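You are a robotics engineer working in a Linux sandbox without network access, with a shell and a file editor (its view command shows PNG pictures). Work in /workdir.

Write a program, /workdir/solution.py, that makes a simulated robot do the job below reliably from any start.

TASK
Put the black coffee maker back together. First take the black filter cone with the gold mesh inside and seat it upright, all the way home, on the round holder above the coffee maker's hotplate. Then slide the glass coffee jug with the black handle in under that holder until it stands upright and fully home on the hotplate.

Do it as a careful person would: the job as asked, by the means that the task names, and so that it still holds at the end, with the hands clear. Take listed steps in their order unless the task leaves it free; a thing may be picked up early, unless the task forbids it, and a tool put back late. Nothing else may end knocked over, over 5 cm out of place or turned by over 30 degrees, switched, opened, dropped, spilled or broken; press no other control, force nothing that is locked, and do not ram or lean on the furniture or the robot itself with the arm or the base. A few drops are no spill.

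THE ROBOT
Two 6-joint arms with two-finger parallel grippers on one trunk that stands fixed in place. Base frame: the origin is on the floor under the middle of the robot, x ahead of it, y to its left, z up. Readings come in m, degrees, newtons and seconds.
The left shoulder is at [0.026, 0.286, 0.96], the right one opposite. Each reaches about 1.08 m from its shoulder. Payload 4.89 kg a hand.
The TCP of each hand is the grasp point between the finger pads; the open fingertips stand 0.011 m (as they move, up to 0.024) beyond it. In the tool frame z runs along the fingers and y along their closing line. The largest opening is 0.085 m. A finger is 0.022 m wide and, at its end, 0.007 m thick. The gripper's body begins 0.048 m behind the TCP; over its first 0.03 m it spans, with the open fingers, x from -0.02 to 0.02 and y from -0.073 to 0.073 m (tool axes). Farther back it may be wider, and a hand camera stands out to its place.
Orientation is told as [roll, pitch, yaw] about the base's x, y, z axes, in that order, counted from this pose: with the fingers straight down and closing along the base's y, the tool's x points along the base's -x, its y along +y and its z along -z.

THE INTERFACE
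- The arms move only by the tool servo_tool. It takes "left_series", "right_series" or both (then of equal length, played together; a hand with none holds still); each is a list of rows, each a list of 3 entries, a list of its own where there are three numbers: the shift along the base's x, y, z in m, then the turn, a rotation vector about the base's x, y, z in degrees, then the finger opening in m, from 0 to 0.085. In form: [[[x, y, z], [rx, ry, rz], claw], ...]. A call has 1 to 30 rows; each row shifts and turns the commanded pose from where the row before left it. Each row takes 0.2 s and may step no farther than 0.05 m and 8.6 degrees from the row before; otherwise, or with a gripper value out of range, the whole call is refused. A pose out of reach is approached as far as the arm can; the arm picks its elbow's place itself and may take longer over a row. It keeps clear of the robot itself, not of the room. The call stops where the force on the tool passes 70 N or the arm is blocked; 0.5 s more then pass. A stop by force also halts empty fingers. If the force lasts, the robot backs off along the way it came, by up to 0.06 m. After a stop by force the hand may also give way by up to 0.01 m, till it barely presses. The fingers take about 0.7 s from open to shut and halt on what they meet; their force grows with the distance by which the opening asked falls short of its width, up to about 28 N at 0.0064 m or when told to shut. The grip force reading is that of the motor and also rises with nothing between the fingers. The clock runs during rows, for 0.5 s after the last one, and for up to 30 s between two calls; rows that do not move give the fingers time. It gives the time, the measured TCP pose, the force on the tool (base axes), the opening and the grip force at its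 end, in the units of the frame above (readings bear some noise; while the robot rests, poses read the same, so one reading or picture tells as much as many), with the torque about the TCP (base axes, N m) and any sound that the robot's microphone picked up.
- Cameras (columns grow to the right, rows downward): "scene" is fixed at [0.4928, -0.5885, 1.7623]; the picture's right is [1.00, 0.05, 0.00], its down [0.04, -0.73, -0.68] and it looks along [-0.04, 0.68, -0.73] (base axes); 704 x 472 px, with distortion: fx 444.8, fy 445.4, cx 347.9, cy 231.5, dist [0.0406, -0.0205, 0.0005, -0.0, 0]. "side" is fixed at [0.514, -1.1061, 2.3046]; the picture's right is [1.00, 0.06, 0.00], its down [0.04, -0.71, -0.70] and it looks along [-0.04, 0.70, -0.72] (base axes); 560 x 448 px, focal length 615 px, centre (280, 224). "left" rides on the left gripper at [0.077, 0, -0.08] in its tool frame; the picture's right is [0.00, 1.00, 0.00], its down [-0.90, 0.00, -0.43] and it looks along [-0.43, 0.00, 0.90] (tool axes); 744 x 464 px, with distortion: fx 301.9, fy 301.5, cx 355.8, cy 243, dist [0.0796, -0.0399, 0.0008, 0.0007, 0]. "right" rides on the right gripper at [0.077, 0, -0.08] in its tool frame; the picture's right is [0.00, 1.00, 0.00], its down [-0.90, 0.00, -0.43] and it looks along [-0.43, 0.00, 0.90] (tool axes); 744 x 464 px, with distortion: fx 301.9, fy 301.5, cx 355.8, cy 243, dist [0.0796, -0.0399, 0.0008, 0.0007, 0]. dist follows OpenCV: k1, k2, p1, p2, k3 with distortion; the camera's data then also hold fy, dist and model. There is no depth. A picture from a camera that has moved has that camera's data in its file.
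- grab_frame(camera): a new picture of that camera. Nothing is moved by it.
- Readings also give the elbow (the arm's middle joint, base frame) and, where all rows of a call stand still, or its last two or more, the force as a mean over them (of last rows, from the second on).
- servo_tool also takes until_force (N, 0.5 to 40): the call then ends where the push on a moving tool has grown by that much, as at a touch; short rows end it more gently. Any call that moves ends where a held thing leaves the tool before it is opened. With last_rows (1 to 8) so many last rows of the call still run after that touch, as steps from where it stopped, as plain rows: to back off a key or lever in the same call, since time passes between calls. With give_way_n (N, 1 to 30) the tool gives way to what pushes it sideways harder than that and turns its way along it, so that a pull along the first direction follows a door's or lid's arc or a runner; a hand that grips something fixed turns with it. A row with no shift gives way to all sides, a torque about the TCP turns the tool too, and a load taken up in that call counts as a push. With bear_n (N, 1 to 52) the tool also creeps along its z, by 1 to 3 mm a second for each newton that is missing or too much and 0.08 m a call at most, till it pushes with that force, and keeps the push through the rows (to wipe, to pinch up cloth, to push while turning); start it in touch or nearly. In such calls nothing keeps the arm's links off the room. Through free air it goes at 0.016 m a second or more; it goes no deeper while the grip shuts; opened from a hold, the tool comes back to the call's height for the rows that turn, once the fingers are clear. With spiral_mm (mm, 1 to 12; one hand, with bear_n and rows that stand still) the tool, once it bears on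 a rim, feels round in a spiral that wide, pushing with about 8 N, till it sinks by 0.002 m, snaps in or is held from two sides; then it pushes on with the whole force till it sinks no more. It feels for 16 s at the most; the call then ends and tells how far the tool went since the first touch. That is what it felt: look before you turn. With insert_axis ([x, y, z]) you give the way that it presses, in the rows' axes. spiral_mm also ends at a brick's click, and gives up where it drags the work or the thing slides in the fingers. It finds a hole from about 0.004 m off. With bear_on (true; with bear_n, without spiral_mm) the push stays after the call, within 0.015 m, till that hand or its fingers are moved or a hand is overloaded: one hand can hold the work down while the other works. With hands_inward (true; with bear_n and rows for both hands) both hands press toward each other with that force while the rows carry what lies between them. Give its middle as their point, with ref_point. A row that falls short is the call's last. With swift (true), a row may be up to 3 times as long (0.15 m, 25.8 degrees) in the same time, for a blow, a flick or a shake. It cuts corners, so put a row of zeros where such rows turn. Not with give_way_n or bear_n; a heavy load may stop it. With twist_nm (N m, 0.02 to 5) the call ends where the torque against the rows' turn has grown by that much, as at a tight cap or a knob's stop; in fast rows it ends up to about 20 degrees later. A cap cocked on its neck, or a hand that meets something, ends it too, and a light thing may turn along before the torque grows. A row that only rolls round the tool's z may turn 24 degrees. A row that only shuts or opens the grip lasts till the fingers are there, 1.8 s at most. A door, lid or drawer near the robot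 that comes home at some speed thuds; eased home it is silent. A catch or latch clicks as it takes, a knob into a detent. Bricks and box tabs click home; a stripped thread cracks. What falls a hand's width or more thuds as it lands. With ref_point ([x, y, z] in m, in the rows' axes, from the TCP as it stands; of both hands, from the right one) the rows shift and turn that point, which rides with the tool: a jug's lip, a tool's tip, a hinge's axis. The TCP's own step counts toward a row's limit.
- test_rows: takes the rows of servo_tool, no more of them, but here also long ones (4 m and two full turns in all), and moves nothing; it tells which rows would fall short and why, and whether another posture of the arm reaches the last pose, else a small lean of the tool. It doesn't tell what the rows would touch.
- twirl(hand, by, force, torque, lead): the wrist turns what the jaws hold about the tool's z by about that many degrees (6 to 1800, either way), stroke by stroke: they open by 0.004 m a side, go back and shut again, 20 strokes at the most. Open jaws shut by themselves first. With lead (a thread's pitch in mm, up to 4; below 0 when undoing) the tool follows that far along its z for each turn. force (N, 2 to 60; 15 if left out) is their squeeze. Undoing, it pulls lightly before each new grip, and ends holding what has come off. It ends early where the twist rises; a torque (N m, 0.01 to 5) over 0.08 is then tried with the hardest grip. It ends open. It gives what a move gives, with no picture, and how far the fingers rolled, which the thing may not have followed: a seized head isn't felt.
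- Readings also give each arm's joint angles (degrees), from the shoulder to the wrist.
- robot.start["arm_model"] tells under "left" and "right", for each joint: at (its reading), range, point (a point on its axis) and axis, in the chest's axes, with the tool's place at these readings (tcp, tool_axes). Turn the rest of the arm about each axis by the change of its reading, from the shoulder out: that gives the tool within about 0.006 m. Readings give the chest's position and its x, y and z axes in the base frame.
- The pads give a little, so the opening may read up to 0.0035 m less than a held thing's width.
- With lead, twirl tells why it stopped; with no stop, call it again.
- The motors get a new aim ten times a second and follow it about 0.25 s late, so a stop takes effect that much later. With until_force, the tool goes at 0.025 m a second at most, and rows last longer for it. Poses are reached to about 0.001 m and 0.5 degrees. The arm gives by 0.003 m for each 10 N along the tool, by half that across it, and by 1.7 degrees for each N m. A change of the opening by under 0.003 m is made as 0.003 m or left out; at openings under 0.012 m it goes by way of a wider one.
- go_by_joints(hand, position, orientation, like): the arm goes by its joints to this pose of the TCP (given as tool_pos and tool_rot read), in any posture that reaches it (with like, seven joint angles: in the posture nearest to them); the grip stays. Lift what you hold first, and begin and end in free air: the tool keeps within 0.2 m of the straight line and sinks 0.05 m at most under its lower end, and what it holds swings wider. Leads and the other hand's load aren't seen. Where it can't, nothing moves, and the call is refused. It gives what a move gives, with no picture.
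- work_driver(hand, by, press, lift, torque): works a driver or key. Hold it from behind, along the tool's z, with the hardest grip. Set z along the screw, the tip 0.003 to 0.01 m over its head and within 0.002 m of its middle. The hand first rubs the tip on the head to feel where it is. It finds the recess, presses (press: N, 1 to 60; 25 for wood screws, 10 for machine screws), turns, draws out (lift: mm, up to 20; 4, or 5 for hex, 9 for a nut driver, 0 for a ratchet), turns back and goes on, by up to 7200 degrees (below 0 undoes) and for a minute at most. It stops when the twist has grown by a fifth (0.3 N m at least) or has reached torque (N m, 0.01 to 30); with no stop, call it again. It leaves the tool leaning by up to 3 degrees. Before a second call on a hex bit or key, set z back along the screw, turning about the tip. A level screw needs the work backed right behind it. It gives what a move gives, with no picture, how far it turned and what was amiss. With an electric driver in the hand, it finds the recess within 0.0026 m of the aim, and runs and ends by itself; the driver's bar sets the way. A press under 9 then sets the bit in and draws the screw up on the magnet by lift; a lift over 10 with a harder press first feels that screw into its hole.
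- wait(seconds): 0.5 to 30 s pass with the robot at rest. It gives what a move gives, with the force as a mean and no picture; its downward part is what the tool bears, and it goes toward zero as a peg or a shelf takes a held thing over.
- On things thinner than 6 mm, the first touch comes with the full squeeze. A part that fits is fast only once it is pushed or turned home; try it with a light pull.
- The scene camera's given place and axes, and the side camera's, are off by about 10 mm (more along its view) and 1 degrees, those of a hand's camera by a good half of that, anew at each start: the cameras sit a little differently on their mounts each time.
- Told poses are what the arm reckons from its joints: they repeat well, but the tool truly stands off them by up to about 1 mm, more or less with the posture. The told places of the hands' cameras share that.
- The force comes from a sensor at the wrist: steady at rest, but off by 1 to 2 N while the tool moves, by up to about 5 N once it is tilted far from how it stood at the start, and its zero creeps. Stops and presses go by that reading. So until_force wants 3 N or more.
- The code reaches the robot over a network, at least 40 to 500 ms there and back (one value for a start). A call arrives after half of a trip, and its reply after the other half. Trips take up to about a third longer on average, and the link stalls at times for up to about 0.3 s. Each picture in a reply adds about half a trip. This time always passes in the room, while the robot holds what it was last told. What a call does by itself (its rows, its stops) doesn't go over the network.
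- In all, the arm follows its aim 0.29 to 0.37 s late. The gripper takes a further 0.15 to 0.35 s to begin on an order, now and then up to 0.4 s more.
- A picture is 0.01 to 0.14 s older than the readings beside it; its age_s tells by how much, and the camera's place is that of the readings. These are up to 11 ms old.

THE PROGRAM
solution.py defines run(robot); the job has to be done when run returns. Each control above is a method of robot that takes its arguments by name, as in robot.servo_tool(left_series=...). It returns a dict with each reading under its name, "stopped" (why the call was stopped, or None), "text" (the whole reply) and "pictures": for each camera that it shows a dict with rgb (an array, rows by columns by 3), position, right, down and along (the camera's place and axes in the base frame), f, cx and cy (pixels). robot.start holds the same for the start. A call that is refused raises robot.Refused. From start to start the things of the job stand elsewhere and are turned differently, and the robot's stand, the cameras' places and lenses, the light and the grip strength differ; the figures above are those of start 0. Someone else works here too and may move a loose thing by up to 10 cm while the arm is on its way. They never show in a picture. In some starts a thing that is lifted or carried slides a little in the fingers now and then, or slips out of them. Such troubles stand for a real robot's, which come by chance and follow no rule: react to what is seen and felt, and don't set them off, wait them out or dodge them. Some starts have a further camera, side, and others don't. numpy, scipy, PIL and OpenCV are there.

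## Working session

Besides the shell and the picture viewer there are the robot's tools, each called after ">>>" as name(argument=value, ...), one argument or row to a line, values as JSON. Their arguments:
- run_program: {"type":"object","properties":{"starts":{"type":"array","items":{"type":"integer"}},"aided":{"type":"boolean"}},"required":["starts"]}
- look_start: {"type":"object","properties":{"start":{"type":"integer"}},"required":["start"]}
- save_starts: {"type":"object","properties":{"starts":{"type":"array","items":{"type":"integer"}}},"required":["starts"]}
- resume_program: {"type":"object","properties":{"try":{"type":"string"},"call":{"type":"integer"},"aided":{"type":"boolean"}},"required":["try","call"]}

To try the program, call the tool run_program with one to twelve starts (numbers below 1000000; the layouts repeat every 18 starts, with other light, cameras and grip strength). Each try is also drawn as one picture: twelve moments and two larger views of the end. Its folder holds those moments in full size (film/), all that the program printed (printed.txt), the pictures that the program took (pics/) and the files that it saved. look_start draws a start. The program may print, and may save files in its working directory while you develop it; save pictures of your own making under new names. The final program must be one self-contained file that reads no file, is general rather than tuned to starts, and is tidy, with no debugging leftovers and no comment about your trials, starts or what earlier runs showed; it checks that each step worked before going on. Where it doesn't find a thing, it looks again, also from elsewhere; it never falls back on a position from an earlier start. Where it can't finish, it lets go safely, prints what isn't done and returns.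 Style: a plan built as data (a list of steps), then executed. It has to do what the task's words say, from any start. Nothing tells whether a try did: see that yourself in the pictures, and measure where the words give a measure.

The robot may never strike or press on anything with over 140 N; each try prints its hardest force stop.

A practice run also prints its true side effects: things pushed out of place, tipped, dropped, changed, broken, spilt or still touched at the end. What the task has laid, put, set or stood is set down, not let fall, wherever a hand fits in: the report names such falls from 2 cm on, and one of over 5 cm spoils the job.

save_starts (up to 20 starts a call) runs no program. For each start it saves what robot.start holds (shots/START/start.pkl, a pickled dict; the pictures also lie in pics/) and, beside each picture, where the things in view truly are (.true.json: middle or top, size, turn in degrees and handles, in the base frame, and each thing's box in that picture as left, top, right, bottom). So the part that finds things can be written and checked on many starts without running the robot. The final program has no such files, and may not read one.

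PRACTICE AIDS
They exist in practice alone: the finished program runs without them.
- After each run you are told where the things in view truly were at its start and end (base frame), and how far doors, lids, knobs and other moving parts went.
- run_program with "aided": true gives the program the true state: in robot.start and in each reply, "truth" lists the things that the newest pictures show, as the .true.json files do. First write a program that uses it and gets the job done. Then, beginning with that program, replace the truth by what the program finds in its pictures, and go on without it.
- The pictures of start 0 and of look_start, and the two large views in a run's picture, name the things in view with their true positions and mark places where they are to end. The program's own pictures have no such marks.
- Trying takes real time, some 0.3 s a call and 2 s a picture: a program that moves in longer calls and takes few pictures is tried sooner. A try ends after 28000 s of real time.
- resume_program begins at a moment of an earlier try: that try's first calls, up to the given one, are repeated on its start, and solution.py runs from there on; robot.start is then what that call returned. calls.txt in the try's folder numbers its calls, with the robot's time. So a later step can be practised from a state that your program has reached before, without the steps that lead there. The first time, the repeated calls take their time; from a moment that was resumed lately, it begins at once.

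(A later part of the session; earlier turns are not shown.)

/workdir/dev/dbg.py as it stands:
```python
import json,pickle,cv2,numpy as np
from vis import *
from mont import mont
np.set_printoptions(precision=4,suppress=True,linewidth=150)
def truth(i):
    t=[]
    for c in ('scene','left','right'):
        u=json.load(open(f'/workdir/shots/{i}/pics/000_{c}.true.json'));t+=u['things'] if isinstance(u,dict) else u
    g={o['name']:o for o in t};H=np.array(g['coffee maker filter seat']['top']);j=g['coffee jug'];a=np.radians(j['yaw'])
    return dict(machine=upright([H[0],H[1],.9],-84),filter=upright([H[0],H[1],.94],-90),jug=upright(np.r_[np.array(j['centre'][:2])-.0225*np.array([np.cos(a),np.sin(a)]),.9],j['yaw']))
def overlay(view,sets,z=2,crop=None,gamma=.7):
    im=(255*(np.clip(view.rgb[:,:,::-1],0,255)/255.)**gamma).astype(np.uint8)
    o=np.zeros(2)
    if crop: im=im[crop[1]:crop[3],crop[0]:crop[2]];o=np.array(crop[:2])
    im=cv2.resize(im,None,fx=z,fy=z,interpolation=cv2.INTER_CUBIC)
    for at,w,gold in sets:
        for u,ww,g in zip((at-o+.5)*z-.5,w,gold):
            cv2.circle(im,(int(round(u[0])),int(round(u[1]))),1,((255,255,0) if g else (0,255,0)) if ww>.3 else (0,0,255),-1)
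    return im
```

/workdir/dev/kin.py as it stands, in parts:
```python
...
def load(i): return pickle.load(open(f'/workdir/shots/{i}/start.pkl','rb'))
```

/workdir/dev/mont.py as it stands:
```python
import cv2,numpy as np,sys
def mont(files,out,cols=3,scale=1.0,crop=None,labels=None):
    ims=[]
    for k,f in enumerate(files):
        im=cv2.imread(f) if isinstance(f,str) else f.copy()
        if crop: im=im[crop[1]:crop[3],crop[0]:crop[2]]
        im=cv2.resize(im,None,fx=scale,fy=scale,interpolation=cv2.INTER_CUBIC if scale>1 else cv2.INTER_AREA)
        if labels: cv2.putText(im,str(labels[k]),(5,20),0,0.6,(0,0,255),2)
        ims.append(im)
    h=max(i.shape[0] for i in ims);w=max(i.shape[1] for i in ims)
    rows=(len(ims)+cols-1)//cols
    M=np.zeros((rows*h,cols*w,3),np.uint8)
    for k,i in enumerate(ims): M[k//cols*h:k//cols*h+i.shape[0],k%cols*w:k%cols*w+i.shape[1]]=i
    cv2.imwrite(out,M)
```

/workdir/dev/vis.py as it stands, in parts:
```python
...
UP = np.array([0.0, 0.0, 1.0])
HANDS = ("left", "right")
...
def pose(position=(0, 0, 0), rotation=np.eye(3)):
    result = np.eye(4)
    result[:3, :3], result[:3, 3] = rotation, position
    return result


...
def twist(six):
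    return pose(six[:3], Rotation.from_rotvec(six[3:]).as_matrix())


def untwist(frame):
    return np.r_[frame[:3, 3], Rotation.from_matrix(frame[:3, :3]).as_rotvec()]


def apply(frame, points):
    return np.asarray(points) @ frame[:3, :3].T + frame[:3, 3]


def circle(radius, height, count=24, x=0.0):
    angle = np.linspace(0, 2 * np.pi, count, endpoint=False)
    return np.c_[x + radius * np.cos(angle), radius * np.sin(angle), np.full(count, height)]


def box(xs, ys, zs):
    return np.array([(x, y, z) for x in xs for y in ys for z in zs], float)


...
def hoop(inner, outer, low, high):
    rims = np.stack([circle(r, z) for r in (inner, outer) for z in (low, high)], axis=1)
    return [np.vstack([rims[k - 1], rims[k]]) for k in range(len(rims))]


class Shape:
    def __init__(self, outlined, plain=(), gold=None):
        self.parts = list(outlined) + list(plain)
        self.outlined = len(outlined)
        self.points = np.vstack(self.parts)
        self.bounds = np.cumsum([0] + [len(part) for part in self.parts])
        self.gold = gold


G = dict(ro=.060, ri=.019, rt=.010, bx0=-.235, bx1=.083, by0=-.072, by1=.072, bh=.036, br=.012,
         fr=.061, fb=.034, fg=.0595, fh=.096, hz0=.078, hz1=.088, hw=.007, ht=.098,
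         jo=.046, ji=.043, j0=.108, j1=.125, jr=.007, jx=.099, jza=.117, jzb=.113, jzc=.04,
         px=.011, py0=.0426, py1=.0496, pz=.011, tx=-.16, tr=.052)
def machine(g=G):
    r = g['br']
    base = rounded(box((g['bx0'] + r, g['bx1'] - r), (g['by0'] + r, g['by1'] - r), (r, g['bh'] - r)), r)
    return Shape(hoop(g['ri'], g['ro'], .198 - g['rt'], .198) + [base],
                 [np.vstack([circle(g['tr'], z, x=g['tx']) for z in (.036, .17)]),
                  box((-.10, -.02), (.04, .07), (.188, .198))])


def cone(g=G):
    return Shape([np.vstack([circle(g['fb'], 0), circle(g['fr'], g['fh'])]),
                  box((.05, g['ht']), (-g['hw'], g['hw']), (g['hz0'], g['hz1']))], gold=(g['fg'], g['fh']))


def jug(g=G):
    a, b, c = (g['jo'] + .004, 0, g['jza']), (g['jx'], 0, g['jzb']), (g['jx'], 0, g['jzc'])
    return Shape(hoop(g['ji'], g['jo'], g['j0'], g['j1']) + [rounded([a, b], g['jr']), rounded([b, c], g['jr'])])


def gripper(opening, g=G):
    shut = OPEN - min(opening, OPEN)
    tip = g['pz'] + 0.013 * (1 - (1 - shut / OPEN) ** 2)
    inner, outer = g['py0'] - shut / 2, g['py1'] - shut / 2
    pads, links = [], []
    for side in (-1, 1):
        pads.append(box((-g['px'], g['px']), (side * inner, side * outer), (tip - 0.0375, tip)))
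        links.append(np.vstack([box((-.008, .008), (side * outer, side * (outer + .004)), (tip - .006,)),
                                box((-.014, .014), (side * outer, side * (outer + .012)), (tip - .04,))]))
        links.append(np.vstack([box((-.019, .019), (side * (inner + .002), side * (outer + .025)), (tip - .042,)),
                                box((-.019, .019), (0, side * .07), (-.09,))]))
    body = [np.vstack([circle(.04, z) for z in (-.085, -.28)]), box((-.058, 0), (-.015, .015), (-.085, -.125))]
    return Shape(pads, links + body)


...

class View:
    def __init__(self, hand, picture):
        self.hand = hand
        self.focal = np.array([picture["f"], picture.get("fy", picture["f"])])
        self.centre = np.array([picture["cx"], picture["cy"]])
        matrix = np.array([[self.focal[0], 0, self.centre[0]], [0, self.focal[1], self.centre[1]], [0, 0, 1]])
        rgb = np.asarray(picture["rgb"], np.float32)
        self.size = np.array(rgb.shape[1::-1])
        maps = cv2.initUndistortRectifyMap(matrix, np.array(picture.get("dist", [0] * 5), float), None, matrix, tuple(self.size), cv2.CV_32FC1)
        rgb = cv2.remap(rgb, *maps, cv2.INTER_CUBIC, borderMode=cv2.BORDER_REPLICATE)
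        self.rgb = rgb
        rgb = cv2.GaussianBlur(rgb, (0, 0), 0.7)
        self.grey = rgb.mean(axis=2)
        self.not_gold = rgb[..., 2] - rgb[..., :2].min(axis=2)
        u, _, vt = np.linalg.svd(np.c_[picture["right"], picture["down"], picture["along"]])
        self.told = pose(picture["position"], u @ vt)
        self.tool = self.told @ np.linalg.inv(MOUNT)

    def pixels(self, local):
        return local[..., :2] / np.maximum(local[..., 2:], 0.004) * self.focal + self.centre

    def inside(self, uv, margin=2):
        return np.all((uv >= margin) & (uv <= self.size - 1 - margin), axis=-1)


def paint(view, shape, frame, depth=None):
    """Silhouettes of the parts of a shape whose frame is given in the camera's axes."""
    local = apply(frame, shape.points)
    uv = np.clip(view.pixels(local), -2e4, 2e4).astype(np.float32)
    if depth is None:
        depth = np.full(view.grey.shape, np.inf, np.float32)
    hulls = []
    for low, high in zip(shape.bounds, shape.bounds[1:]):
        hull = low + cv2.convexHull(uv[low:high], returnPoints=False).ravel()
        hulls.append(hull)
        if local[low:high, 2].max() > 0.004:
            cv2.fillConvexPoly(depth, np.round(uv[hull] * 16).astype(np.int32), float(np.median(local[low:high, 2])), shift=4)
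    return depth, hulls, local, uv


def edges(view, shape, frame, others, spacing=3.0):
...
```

View /workdir/dev/m1.png

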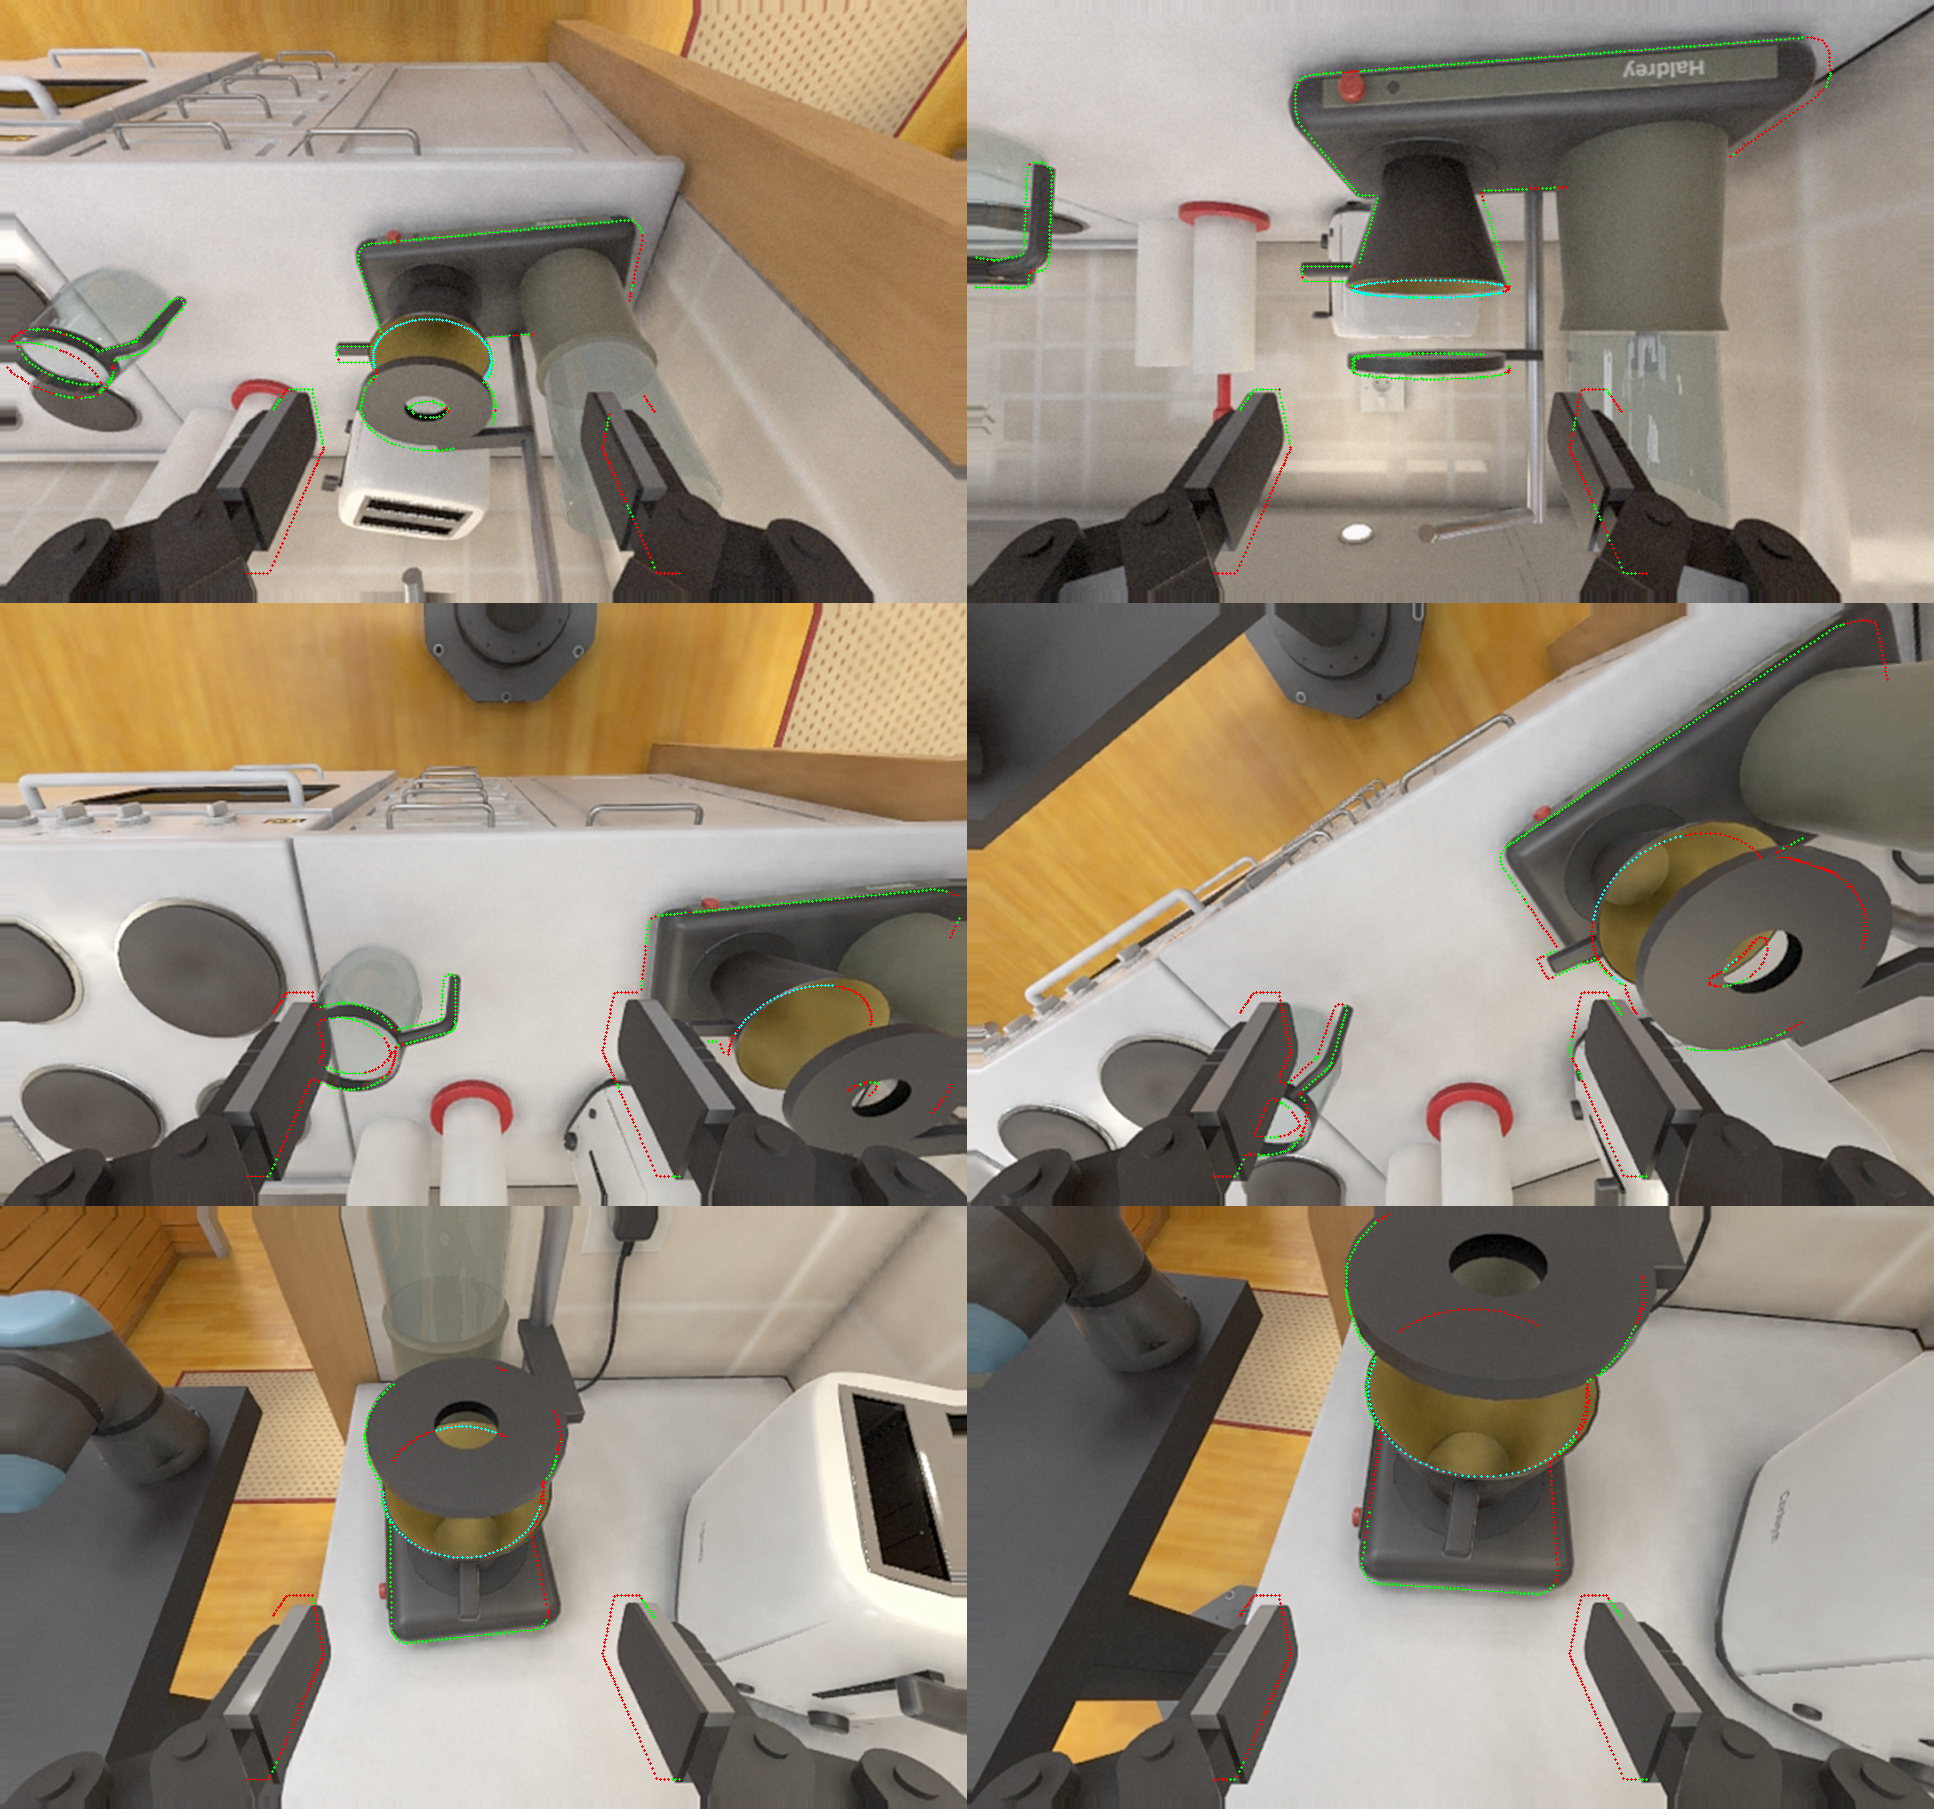

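```bash
cd /workdir/dev; python - <<'E'
s=open('vis.py').read()
i=s.index('class Shape:');j=s.index('G = dict(')
s=s[:i]+'''class Shape:
    """A dark thing as convex parts: those round about its z axis, other outlined ones, and ones that only hide."""

    def __init__(self, turned=(), outlined=(), hiding=(), gold_rim=np.zeros((0, 3))):
        parts = [*turned, *outlined, *hiding]
        self.turned, self.outlined = len(turned), len(turned) + len(outlined)
        self.bounds = np.cumsum([0] + [len(part) for part in parts])
        self.points = np.vstack(parts + [gold_rim])
        self.rim = np.arange(self.bounds[-1], len(self.points))


'''+s[j:]
s=s.replace("Shape(hoop(g['ri'], g['ro'], .198 - g['rt'], .198) + [base],","Shape(hoop(g['ri'], g['ro'], .198 - g['rt'], .198), [base],")
s=s.replace("circle(g['fr'], g['fh'])]),\n                  box((.05, g['ht']), (-g['hw'], g['hw']), (g['hz0'], g['hz1']))], gold=(g['fg'], g['fh']))","circle(g['fr'], g['fh'])])],\n                 [box((.05, g['ht']), (-g['hw'], g['hw']), (g['hz0'], g['hz1']))], gold_rim=circle(g['fg'], g['fh']))")
s=s.replace("g['j1']) + [rounded","g['j1']), [rounded").replace("Shape(pads, links + body)","Shape((), pads, links + body)")
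s=s[:s.index('PITCH =')]+'''
class View:
    """One picture of a hand camera, straightened, with both grippers as they stood."""

    def __init__(self, hand, picture, grippers):
        self.hand, self.grippers, self.told = hand, grippers, told_pose(picture)
        focal = np.array([picture["f"], picture.get("fy", picture["f"])])
        self.focal, self.centre = 1.04 * focal, np.array([picture["cx"], picture["cy"]])
        lens, ideal = (np.vstack([np.c_[np.diag(f), self.centre], UP]) for f in (focal, self.focal))
        rgb = np.asarray(picture["rgb"], np.float32)
        self.size = np.array(rgb.shape[1::-1])
        maps = cv2.initUndistortRectifyMap(lens, np.array(picture.get("dist", [0] * 5), float), None, ideal,
                                           rgb.shape[1::-1], cv2.CV_32FC1)
        self.rgb = cv2.remap(rgb, *maps, cv2.INTER_CUBIC, borderMode=cv2.BORDER_REPLICATE)
        rgb = cv2.GaussianBlur(np.maximum(self.rgb, 0), (0, 0), 0.7)
        self.grey = rgb.mean(axis=2)
        self.not_gold = rgb[..., 2] - rgb[..., :2].min(axis=2)

    def pixels(self, local):
        return local[..., :2] / np.maximum(local[..., 2:], NEAR) * self.focal + self.centre

    def inside(self, uv, margin=5):
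        return np.all((uv >= margin) & (uv <= self.size - 1 - margin), axis=-1)

    def edge_maps(self, slack):
        """Per channel and direction, how clear an edge lies within slack pixels (0..1)."""
        level = cv2.erode(self.grey, np.ones((3, 3), np.uint8)) + 15
        disc = cv2.getStructuringElement(cv2.MORPH_ELLIPSE, (2 * slack + 1, 2 * slack + 1))
        maps = []
        for image, scale in ((self.grey, 1.0), (self.not_gold, 0.6)):
            dx, dy = (cv2.Sobel(image, cv2.CV_32F, *order) / 4 for order in ((1, 0), (0, 1)))
            size = np.hypot(dx, dy) + 1e-6
            clear = np.clip((size / (scale * level) - 0.1) / 0.3, 0, 1)
            for angle in np.linspace(0, 2 * np.pi, DIRECTIONS, endpoint=False):
                facing = dx * float(np.cos(angle)) + dy * float(np.sin(angle)) > 0.93 * size
                maps.append(cv2.dilate((255 * clear * facing).astype(np.uint8), disc))
        return np.array(maps)

    def match(self, at, normals, gold, reach):
        """For each outline point: how far along its normal the picture has its edge, and how clear that is."""
        steps = np.arange(-reach - 1.5, reach + 1.6, 0.5)
        x, y = (at[:, None] + steps[:, None] * normals[:, None]).transpose(2, 0, 1).astype(np.float32)
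        grey, tint = (cv2.remap(image, x, y, cv2.INTER_LINEAR, borderMode=cv2.BORDER_REPLICATE)
                      for image in (self.grey, self.not_gold))
        profile = np.where(gold[:, None], tint, grey)
        rise = profile[:, 4:] - profile[:, :-4]
        clear = rise / (np.where(gold[:, None], 0.6, 1) * (grey[:, :-4] + 15))
        peak = (rise[:, 1:-1] >= rise[:, :-2]) & (rise[:, 1:-1] > rise[:, 2:])
        offsets = steps[3:-3]
        merit = peak * np.clip(clear[:, 1:-1], 0, 0.5) * np.exp(-(offsets / reach) ** 2)
        rows, best = np.arange(len(at)), merit.argmax(axis=1)
        before, top, after = (rise[rows, best + k] for k in range(3))
        offset = offsets[best] + 0.25 * (before - after) / np.minimum(before - 2 * top + after, -1e-6)
        weight = np.clip((clear[rows, best + 1] - 0.1) / 0.25, 0, 1) * (merit[rows, best] > 0)
        return np.where(weight > 0, offset, 0), weight


NEAR = 0.004
DIRECTIONS = 16


def told_pose(picture):
    u, _, vt = np.linalg.svd(np.c_[picture["right"], picture["down"], picture["along"]])
    return pose(picture["position"], u @ vt)


def silhouettes(view, shape, frame, count=None):
    """(depth, corner numbers, corner pixels) for each part of a shape whose frame is given in the camera's axes."""
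    local = apply(frame, shape.points)
    uv = np.clip(view.pixels(local), -2e4, 2e4).astype(np.float32)
    result = []
    for low, high in list(zip(shape.bounds, shape.bounds[1:]))[:count]:
        hull = low + cv2.convexHull(uv[low:high], returnPoints=False).ravel()
        result.append((float(local[hull, 2].mean()), hull, uv[hull] if local[hull, 2].max() > NEAR else uv[:0]))
    return result


def paint(depth, parts):
    for distance, _, corners in sorted(parts, key=lambda part: -part[0]):
        if len(corners):
            cv2.fillConvexPoly(depth, np.round(corners * 16).astype(np.int32), distance, shift=4)
    return depth


def outline(view, shape, frame, others, turned_only=False, spacing=3.0):
    """Points of a shape where the picture should show an edge, with their outward normals in the picture.

    Edges in front of or behind other dark parts are left out; the gold rim counts wherever nothing hides it.
    """
    parts = silhouettes(view, shape, frame, shape.turned if turned_only else None)
    dark = paint(others.copy(), parts)
    loops = [hull for _, hull, _ in parts[:shape.outlined]]
    if len(shape.rim) and np.linalg.inv(frame)[2, 3] > shape.points[shape.rim[0], 2] + 0.015:
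        loops.append(shape.rim[::-1])
    first, second = np.concatenate(loops), np.concatenate([np.roll(loop, -1) for loop in loops])
    local = apply(frame, shape.points)
    along = view.pixels(local[second]) - view.pixels(local[first])
    length = np.linalg.norm(along, axis=1) * (np.minimum(local[first, 2], local[second, 2]) > 0.03)
    ends = np.cumsum(length)
    marks = np.arange(spacing / 2, ends[-1], spacing)
    k = np.searchsorted(ends, marks)
    share = ((ends[k] - marks) / length[k])[:, None]
    points = shape.points[first[k]] * share + shape.points[second[k]] * (1 - share)
    normals, gold = np.c_[along[k, 1], -along[k, 0]] / length[k, None], first[k] >= shape.bounds[-1]
    local = apply(frame, points)
    at = view.pixels(local)
    keep = view.inside(at)
    for out in (1.8, 3.5, -3.5):
        x, y = np.round(np.clip(at + out * normals, 0, view.size - 1)).astype(int).T
        keep &= np.where(gold, others[y, x] > local[:, 2], np.isinf((dark if out > 0 else others)[y, x]))
    view.dbg = (first[k][keep], second[k][keep], share[keep])
    return points[keep], normals[keep], gold[keep]


class Scene:
    """Where the things stand and how the hand cameras sit on their mounts, as found in the pictures."""

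    def __init__(self):
        self.shapes = {"machine": machine(), "filter": cone(), "jug": jug()}
        self.poses = {}
        self.mounts = {hand: np.eye(4) for hand in HANDS}

    def bodies(self, view):
        """Shape and frame, in the camera's axes, of all that is known."""
        to_camera = np.linalg.inv(view.told @ self.mounts[view.hand])
        known = {**view.grippers, **{name: (self.shapes[name], frame) for name, frame in self.poses.items()}}
        return {name: (shape, to_camera @ frame) for name, (shape, frame) in known.items()}

    def others(self, view, name):
        parts = [part for other, body in self.bodies(view).items() if other != name for part in silhouettes(view, *body)]
        return paint(np.full(view.grey.shape, np.inf, np.float32), parts)

    def measure(self, view, name, reach):
        """Edge misfits of one body in one view, their weights, and how they change with its pose and the mount."""
        shape, frame = self.bodies(view)[name]
        points, normals, gold = outline(view, shape, frame, self.others(view, name))
        if not len(points):
            return np.zeros(0), np.zeros(0), np.zeros((0, 6)), np.zeros((0, 6))
        local = apply(frame, points)
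        misfit, weight = view.match(view.pixels(local), normals, gold, reach)
        across = normals * view.focal / local[:, 2:]
        slope = np.c_[across, -(across * local[:, :2]).sum(axis=1) / local[:, 2]]
        in_body = slope @ frame[:3, :3]
        view.dbg += (slope, view.pixels(local), gold)
        return misfit, weight, np.c_[in_body, np.cross(points, in_body)], np.c_[-slope, np.cross(slope, local)]

    def fit(self, views, freedom, reaches=(8, 6, 4, 3, 2.5, 2.5)):
        """Adjusts things (by name) and mounts (by hand) to the edges; freedom gives each one's spread per axis."""
        names = list(freedom)
        store = {name: self.mounts if name in HANDS else self.poses for name in names}
        before = {name: store[name][name] for name in names}
        stiffness = np.concatenate([np.asarray(freedom[name], float) ** -2 for name in names])
        for reach in reaches:
            matrix = np.diag(stiffness)
            pull = -stiffness * np.concatenate([untwist(np.linalg.inv(before[name]) @ store[name][name]) for name in names])
            for view, name in ((view, name) for view in views for name in names if name in (view.hand, *self.shapes)):
                misfit, weight, by_pose, by_mount = self.measure(view, name, reach)
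                slopes = np.zeros((len(misfit), len(names), 6))
                if name not in HANDS:
                    slopes[:, names.index(name)] = by_pose
                if view.hand in names:
                    slopes[:, names.index(view.hand)] = by_mount
                slopes = slopes.reshape(len(misfit), 6 * len(names))
                weight = weight / (1 + (2.5 * misfit / reach) ** 2) / EDGE_SPREAD ** 2
                matrix += slopes.T @ (slopes * weight[:, None])
                pull += slopes.T @ (weight * misfit)
            for name, step in zip(names, np.linalg.solve(matrix, pull).reshape(-1, 6)):
                store[name][name] = store[name][name] @ twist(step)

    def agreement(self, views, name):
        """How many outline points should show, and the share of them that lie on an edge."""
        found = [self.measure(view, name, 2.5)[:2] for view in views]
        misfit, weight = (np.concatenate(part) for part in zip(*found))
        return len(misfit), float((weight * np.exp(-(misfit / 2.0) ** 2)).sum() / max(len(misfit), 1))

    def scan(self, views, name, frames, shifts, slack=3, turned_only=False):
        """Evidence for a body at each frame, moved by each shift (base axes): edges met count for, edges missed against."""
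        scores = np.zeros((len(frames), len(shifts)))
        for view in views:
            maps, others = view.edge_maps(slack), self.others(view, name)
            shape = view.grippers[name][0] if name in HANDS else self.shapes[name]
            to_camera = np.linalg.inv(view.told @ self.mounts[view.hand])
            for k, frame in enumerate(frames):
                points, normals, gold = outline(view, shape, to_camera @ frame, others, turned_only)
                at = view.pixels(apply(to_camera @ frame, points) + (shifts @ to_camera[:3, :3].T)[:, None])
                x, y = np.round(np.clip(at, 0, view.size - 1)).astype(int).transpose(2, 0, 1)
                facing = np.round(np.arctan2(normals[:, 1], normals[:, 0]) * DIRECTIONS / (2 * np.pi)).astype(int)
                met = maps[facing % DIRECTIONS + DIRECTIONS * gold, y, x] / 255
                scores[k] += ((met - 0.35) * view.inside(at)).sum(axis=1)
        return scores


EDGE_SPREAD = 3.0


def grid(*axes):
    return np.stack(np.meshgrid(*axes, indexing="ij"), axis=-1).reshape(-1, len(axes))


def span(half, step):
    return step * np.arange(-round(half / step), round(half / step) + 1)
'''
open('vis.py','w').write(s)
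E
cat >> dbg.py <<'E'
R0=np.diag([-1.,1,-1])
def toolpose(r,h): return pose(r[h+'_tool_pos'],Rotation.from_euler('xyz',r[h+'_tool_rot'],degrees=True).as_matrix()@R0)
def mkview(h,p,r,mount,g=G):
    gr={k:(gripper(r[k+'_opening'],g),toolpose(r,k)) for k in HANDS}
    gr[h]=(gr[h][0],told_pose(p)@np.linalg.inv(mount))
    v=View(h,p,gr);v.r=r;return v
def views005(i):
    L=pickle.load(open(f'/workdir/runs/005_start{i}/log.pkl','rb'))
    M={h:np.linalg.inv(toolpose(r,h))@told_pose(p) for h,p,r in L[:2]}
    return [mkview(h,p,r,M[h]) for h,p,r in L]
def show(sc,v,names=None,z=1.3,crop=None,reach=2.5):
    sets=[]
    for n in names or [v.hand]+list(sc.poses):
        m,w,_,_=sc.measure(v,n,reach)
        if len(m): sets.append((v.dbg[4],w,v.dbg[5]))
    return overlay(v,sets,z,crop)
def fmt(T): u=untwist(T);return str(np.round(np.r_[u[:3]*1e3,np.degrees(u[3:])],2))
MF=[.006]*3+[.01]*3
def fingers(sc,vs,h):
    vs=[v for v in vs if v.hand==h];v=vs[0];R=v.told[:3,:3];sh=grid(span(.018,.001),span(.018,.001),span(.018,.003))
    s=sum(sc.scan([v],h,[v.grippers[h][1]],sh@v.told[:3,:3].T,2)[0] for v in vs)
    sc.mounts[h]=pose(-sh[s.argmax()]);sc.fit(vs,{h:MF})
E
cat > t4.py <<'E'
from dbg import *
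import time
ims=[];out={}
for i in (0,10,14):
    vs=views005(i);sc=Scene();t=time.time()
    for h in HANDS:
        fingers(sc,vs[:13],h);print(i,h,fmt(sc.mounts[h]),sc.agreement([v for v in vs[:13] if v.hand==h],h))
    sc.poses=truth(i)
    use=[vs[k] for k in (0,1,2,3,4,5,8,9,10,11,12,13,14)]
    tiny=[1e-5]*6
    sc.fit(use,dict(left=MF,right=MF,machine=tiny,filter=tiny,jug=[.001,.001,1e-5,1e-5,1e-5,.01]))
    for h in HANDS: print('  joint',h,fmt(sc.mounts[h]))
    print({n:sc.agreement(use,n) for n in sc.poses},time.time()-t)
    out[i]=(sc.mounts,sc.poses)
    if i==0: ims=[show(sc,vs[k]) for k in (2,5,8,9,11,12)]
pickle.dump(out,open('cal.pkl','wb'))
mont(ims,'m1.png',2)
E
python t4.py
```

```text
0 left [ 5.04 -1.04 -9.    0.14 -0.05  0.09] (670, 0.7319930384986795)
0 right [-3.68 -0.39  1.78  0.44 -0.22  0.37] (1240, 0.606790880394823)
  joint left [ 5.37 -2.77 -8.15 -0.94 -0.18  0.14]
  joint right [-2.64 -1.43  2.01 -0.3  -0.5   0.82]
{'machine': (2680, 0.4410129975644054), 'filter': (1553, 0.5455433296319853), 'jug': (1329, 0.6547703107486776)} 4.522859811782837
10 left [ 0.49 -0.05  4.55  0.23  0.43  0.5 ] (725, 0.736095399266316)
10 right [ -3.82   5.37 -10.14   0.16  -0.11  -0.18] (1008, 0.6615129394896568)
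  joint left [ 0.68 -0.99  5.09 -0.42  0.38  0.57]
  joint right [-3.71  3.95 -9.44 -0.5  -0.1  -0.04]
{'machine': (2632, 0.4370041566943256), 'filter': (1529, 0.46069541772819883), 'jug': (2238, 0.5482805466368013)} 4.3126161098480225
14 left [ 1.79  7.88 -1.71  0.2   0.14  0.02] (720, 0.7216755080013377)
14 right [ 7.07 -7.43  4.98  0.59  0.05 -0.29] (1072, 0.5898015785481133)
  joint left [ 1.28  7.43 -1.41 -0.08  0.36 -0.06]
  joint right [ 6.36 -8.63  6.55  0.38  0.4  -0.37]
{'machine': (2843, 0.4643443892517631), 'filter': (1616, 0.4299550765999748), 'jug': (1815, 0.5399744131683287)} 4.284810304641724
```

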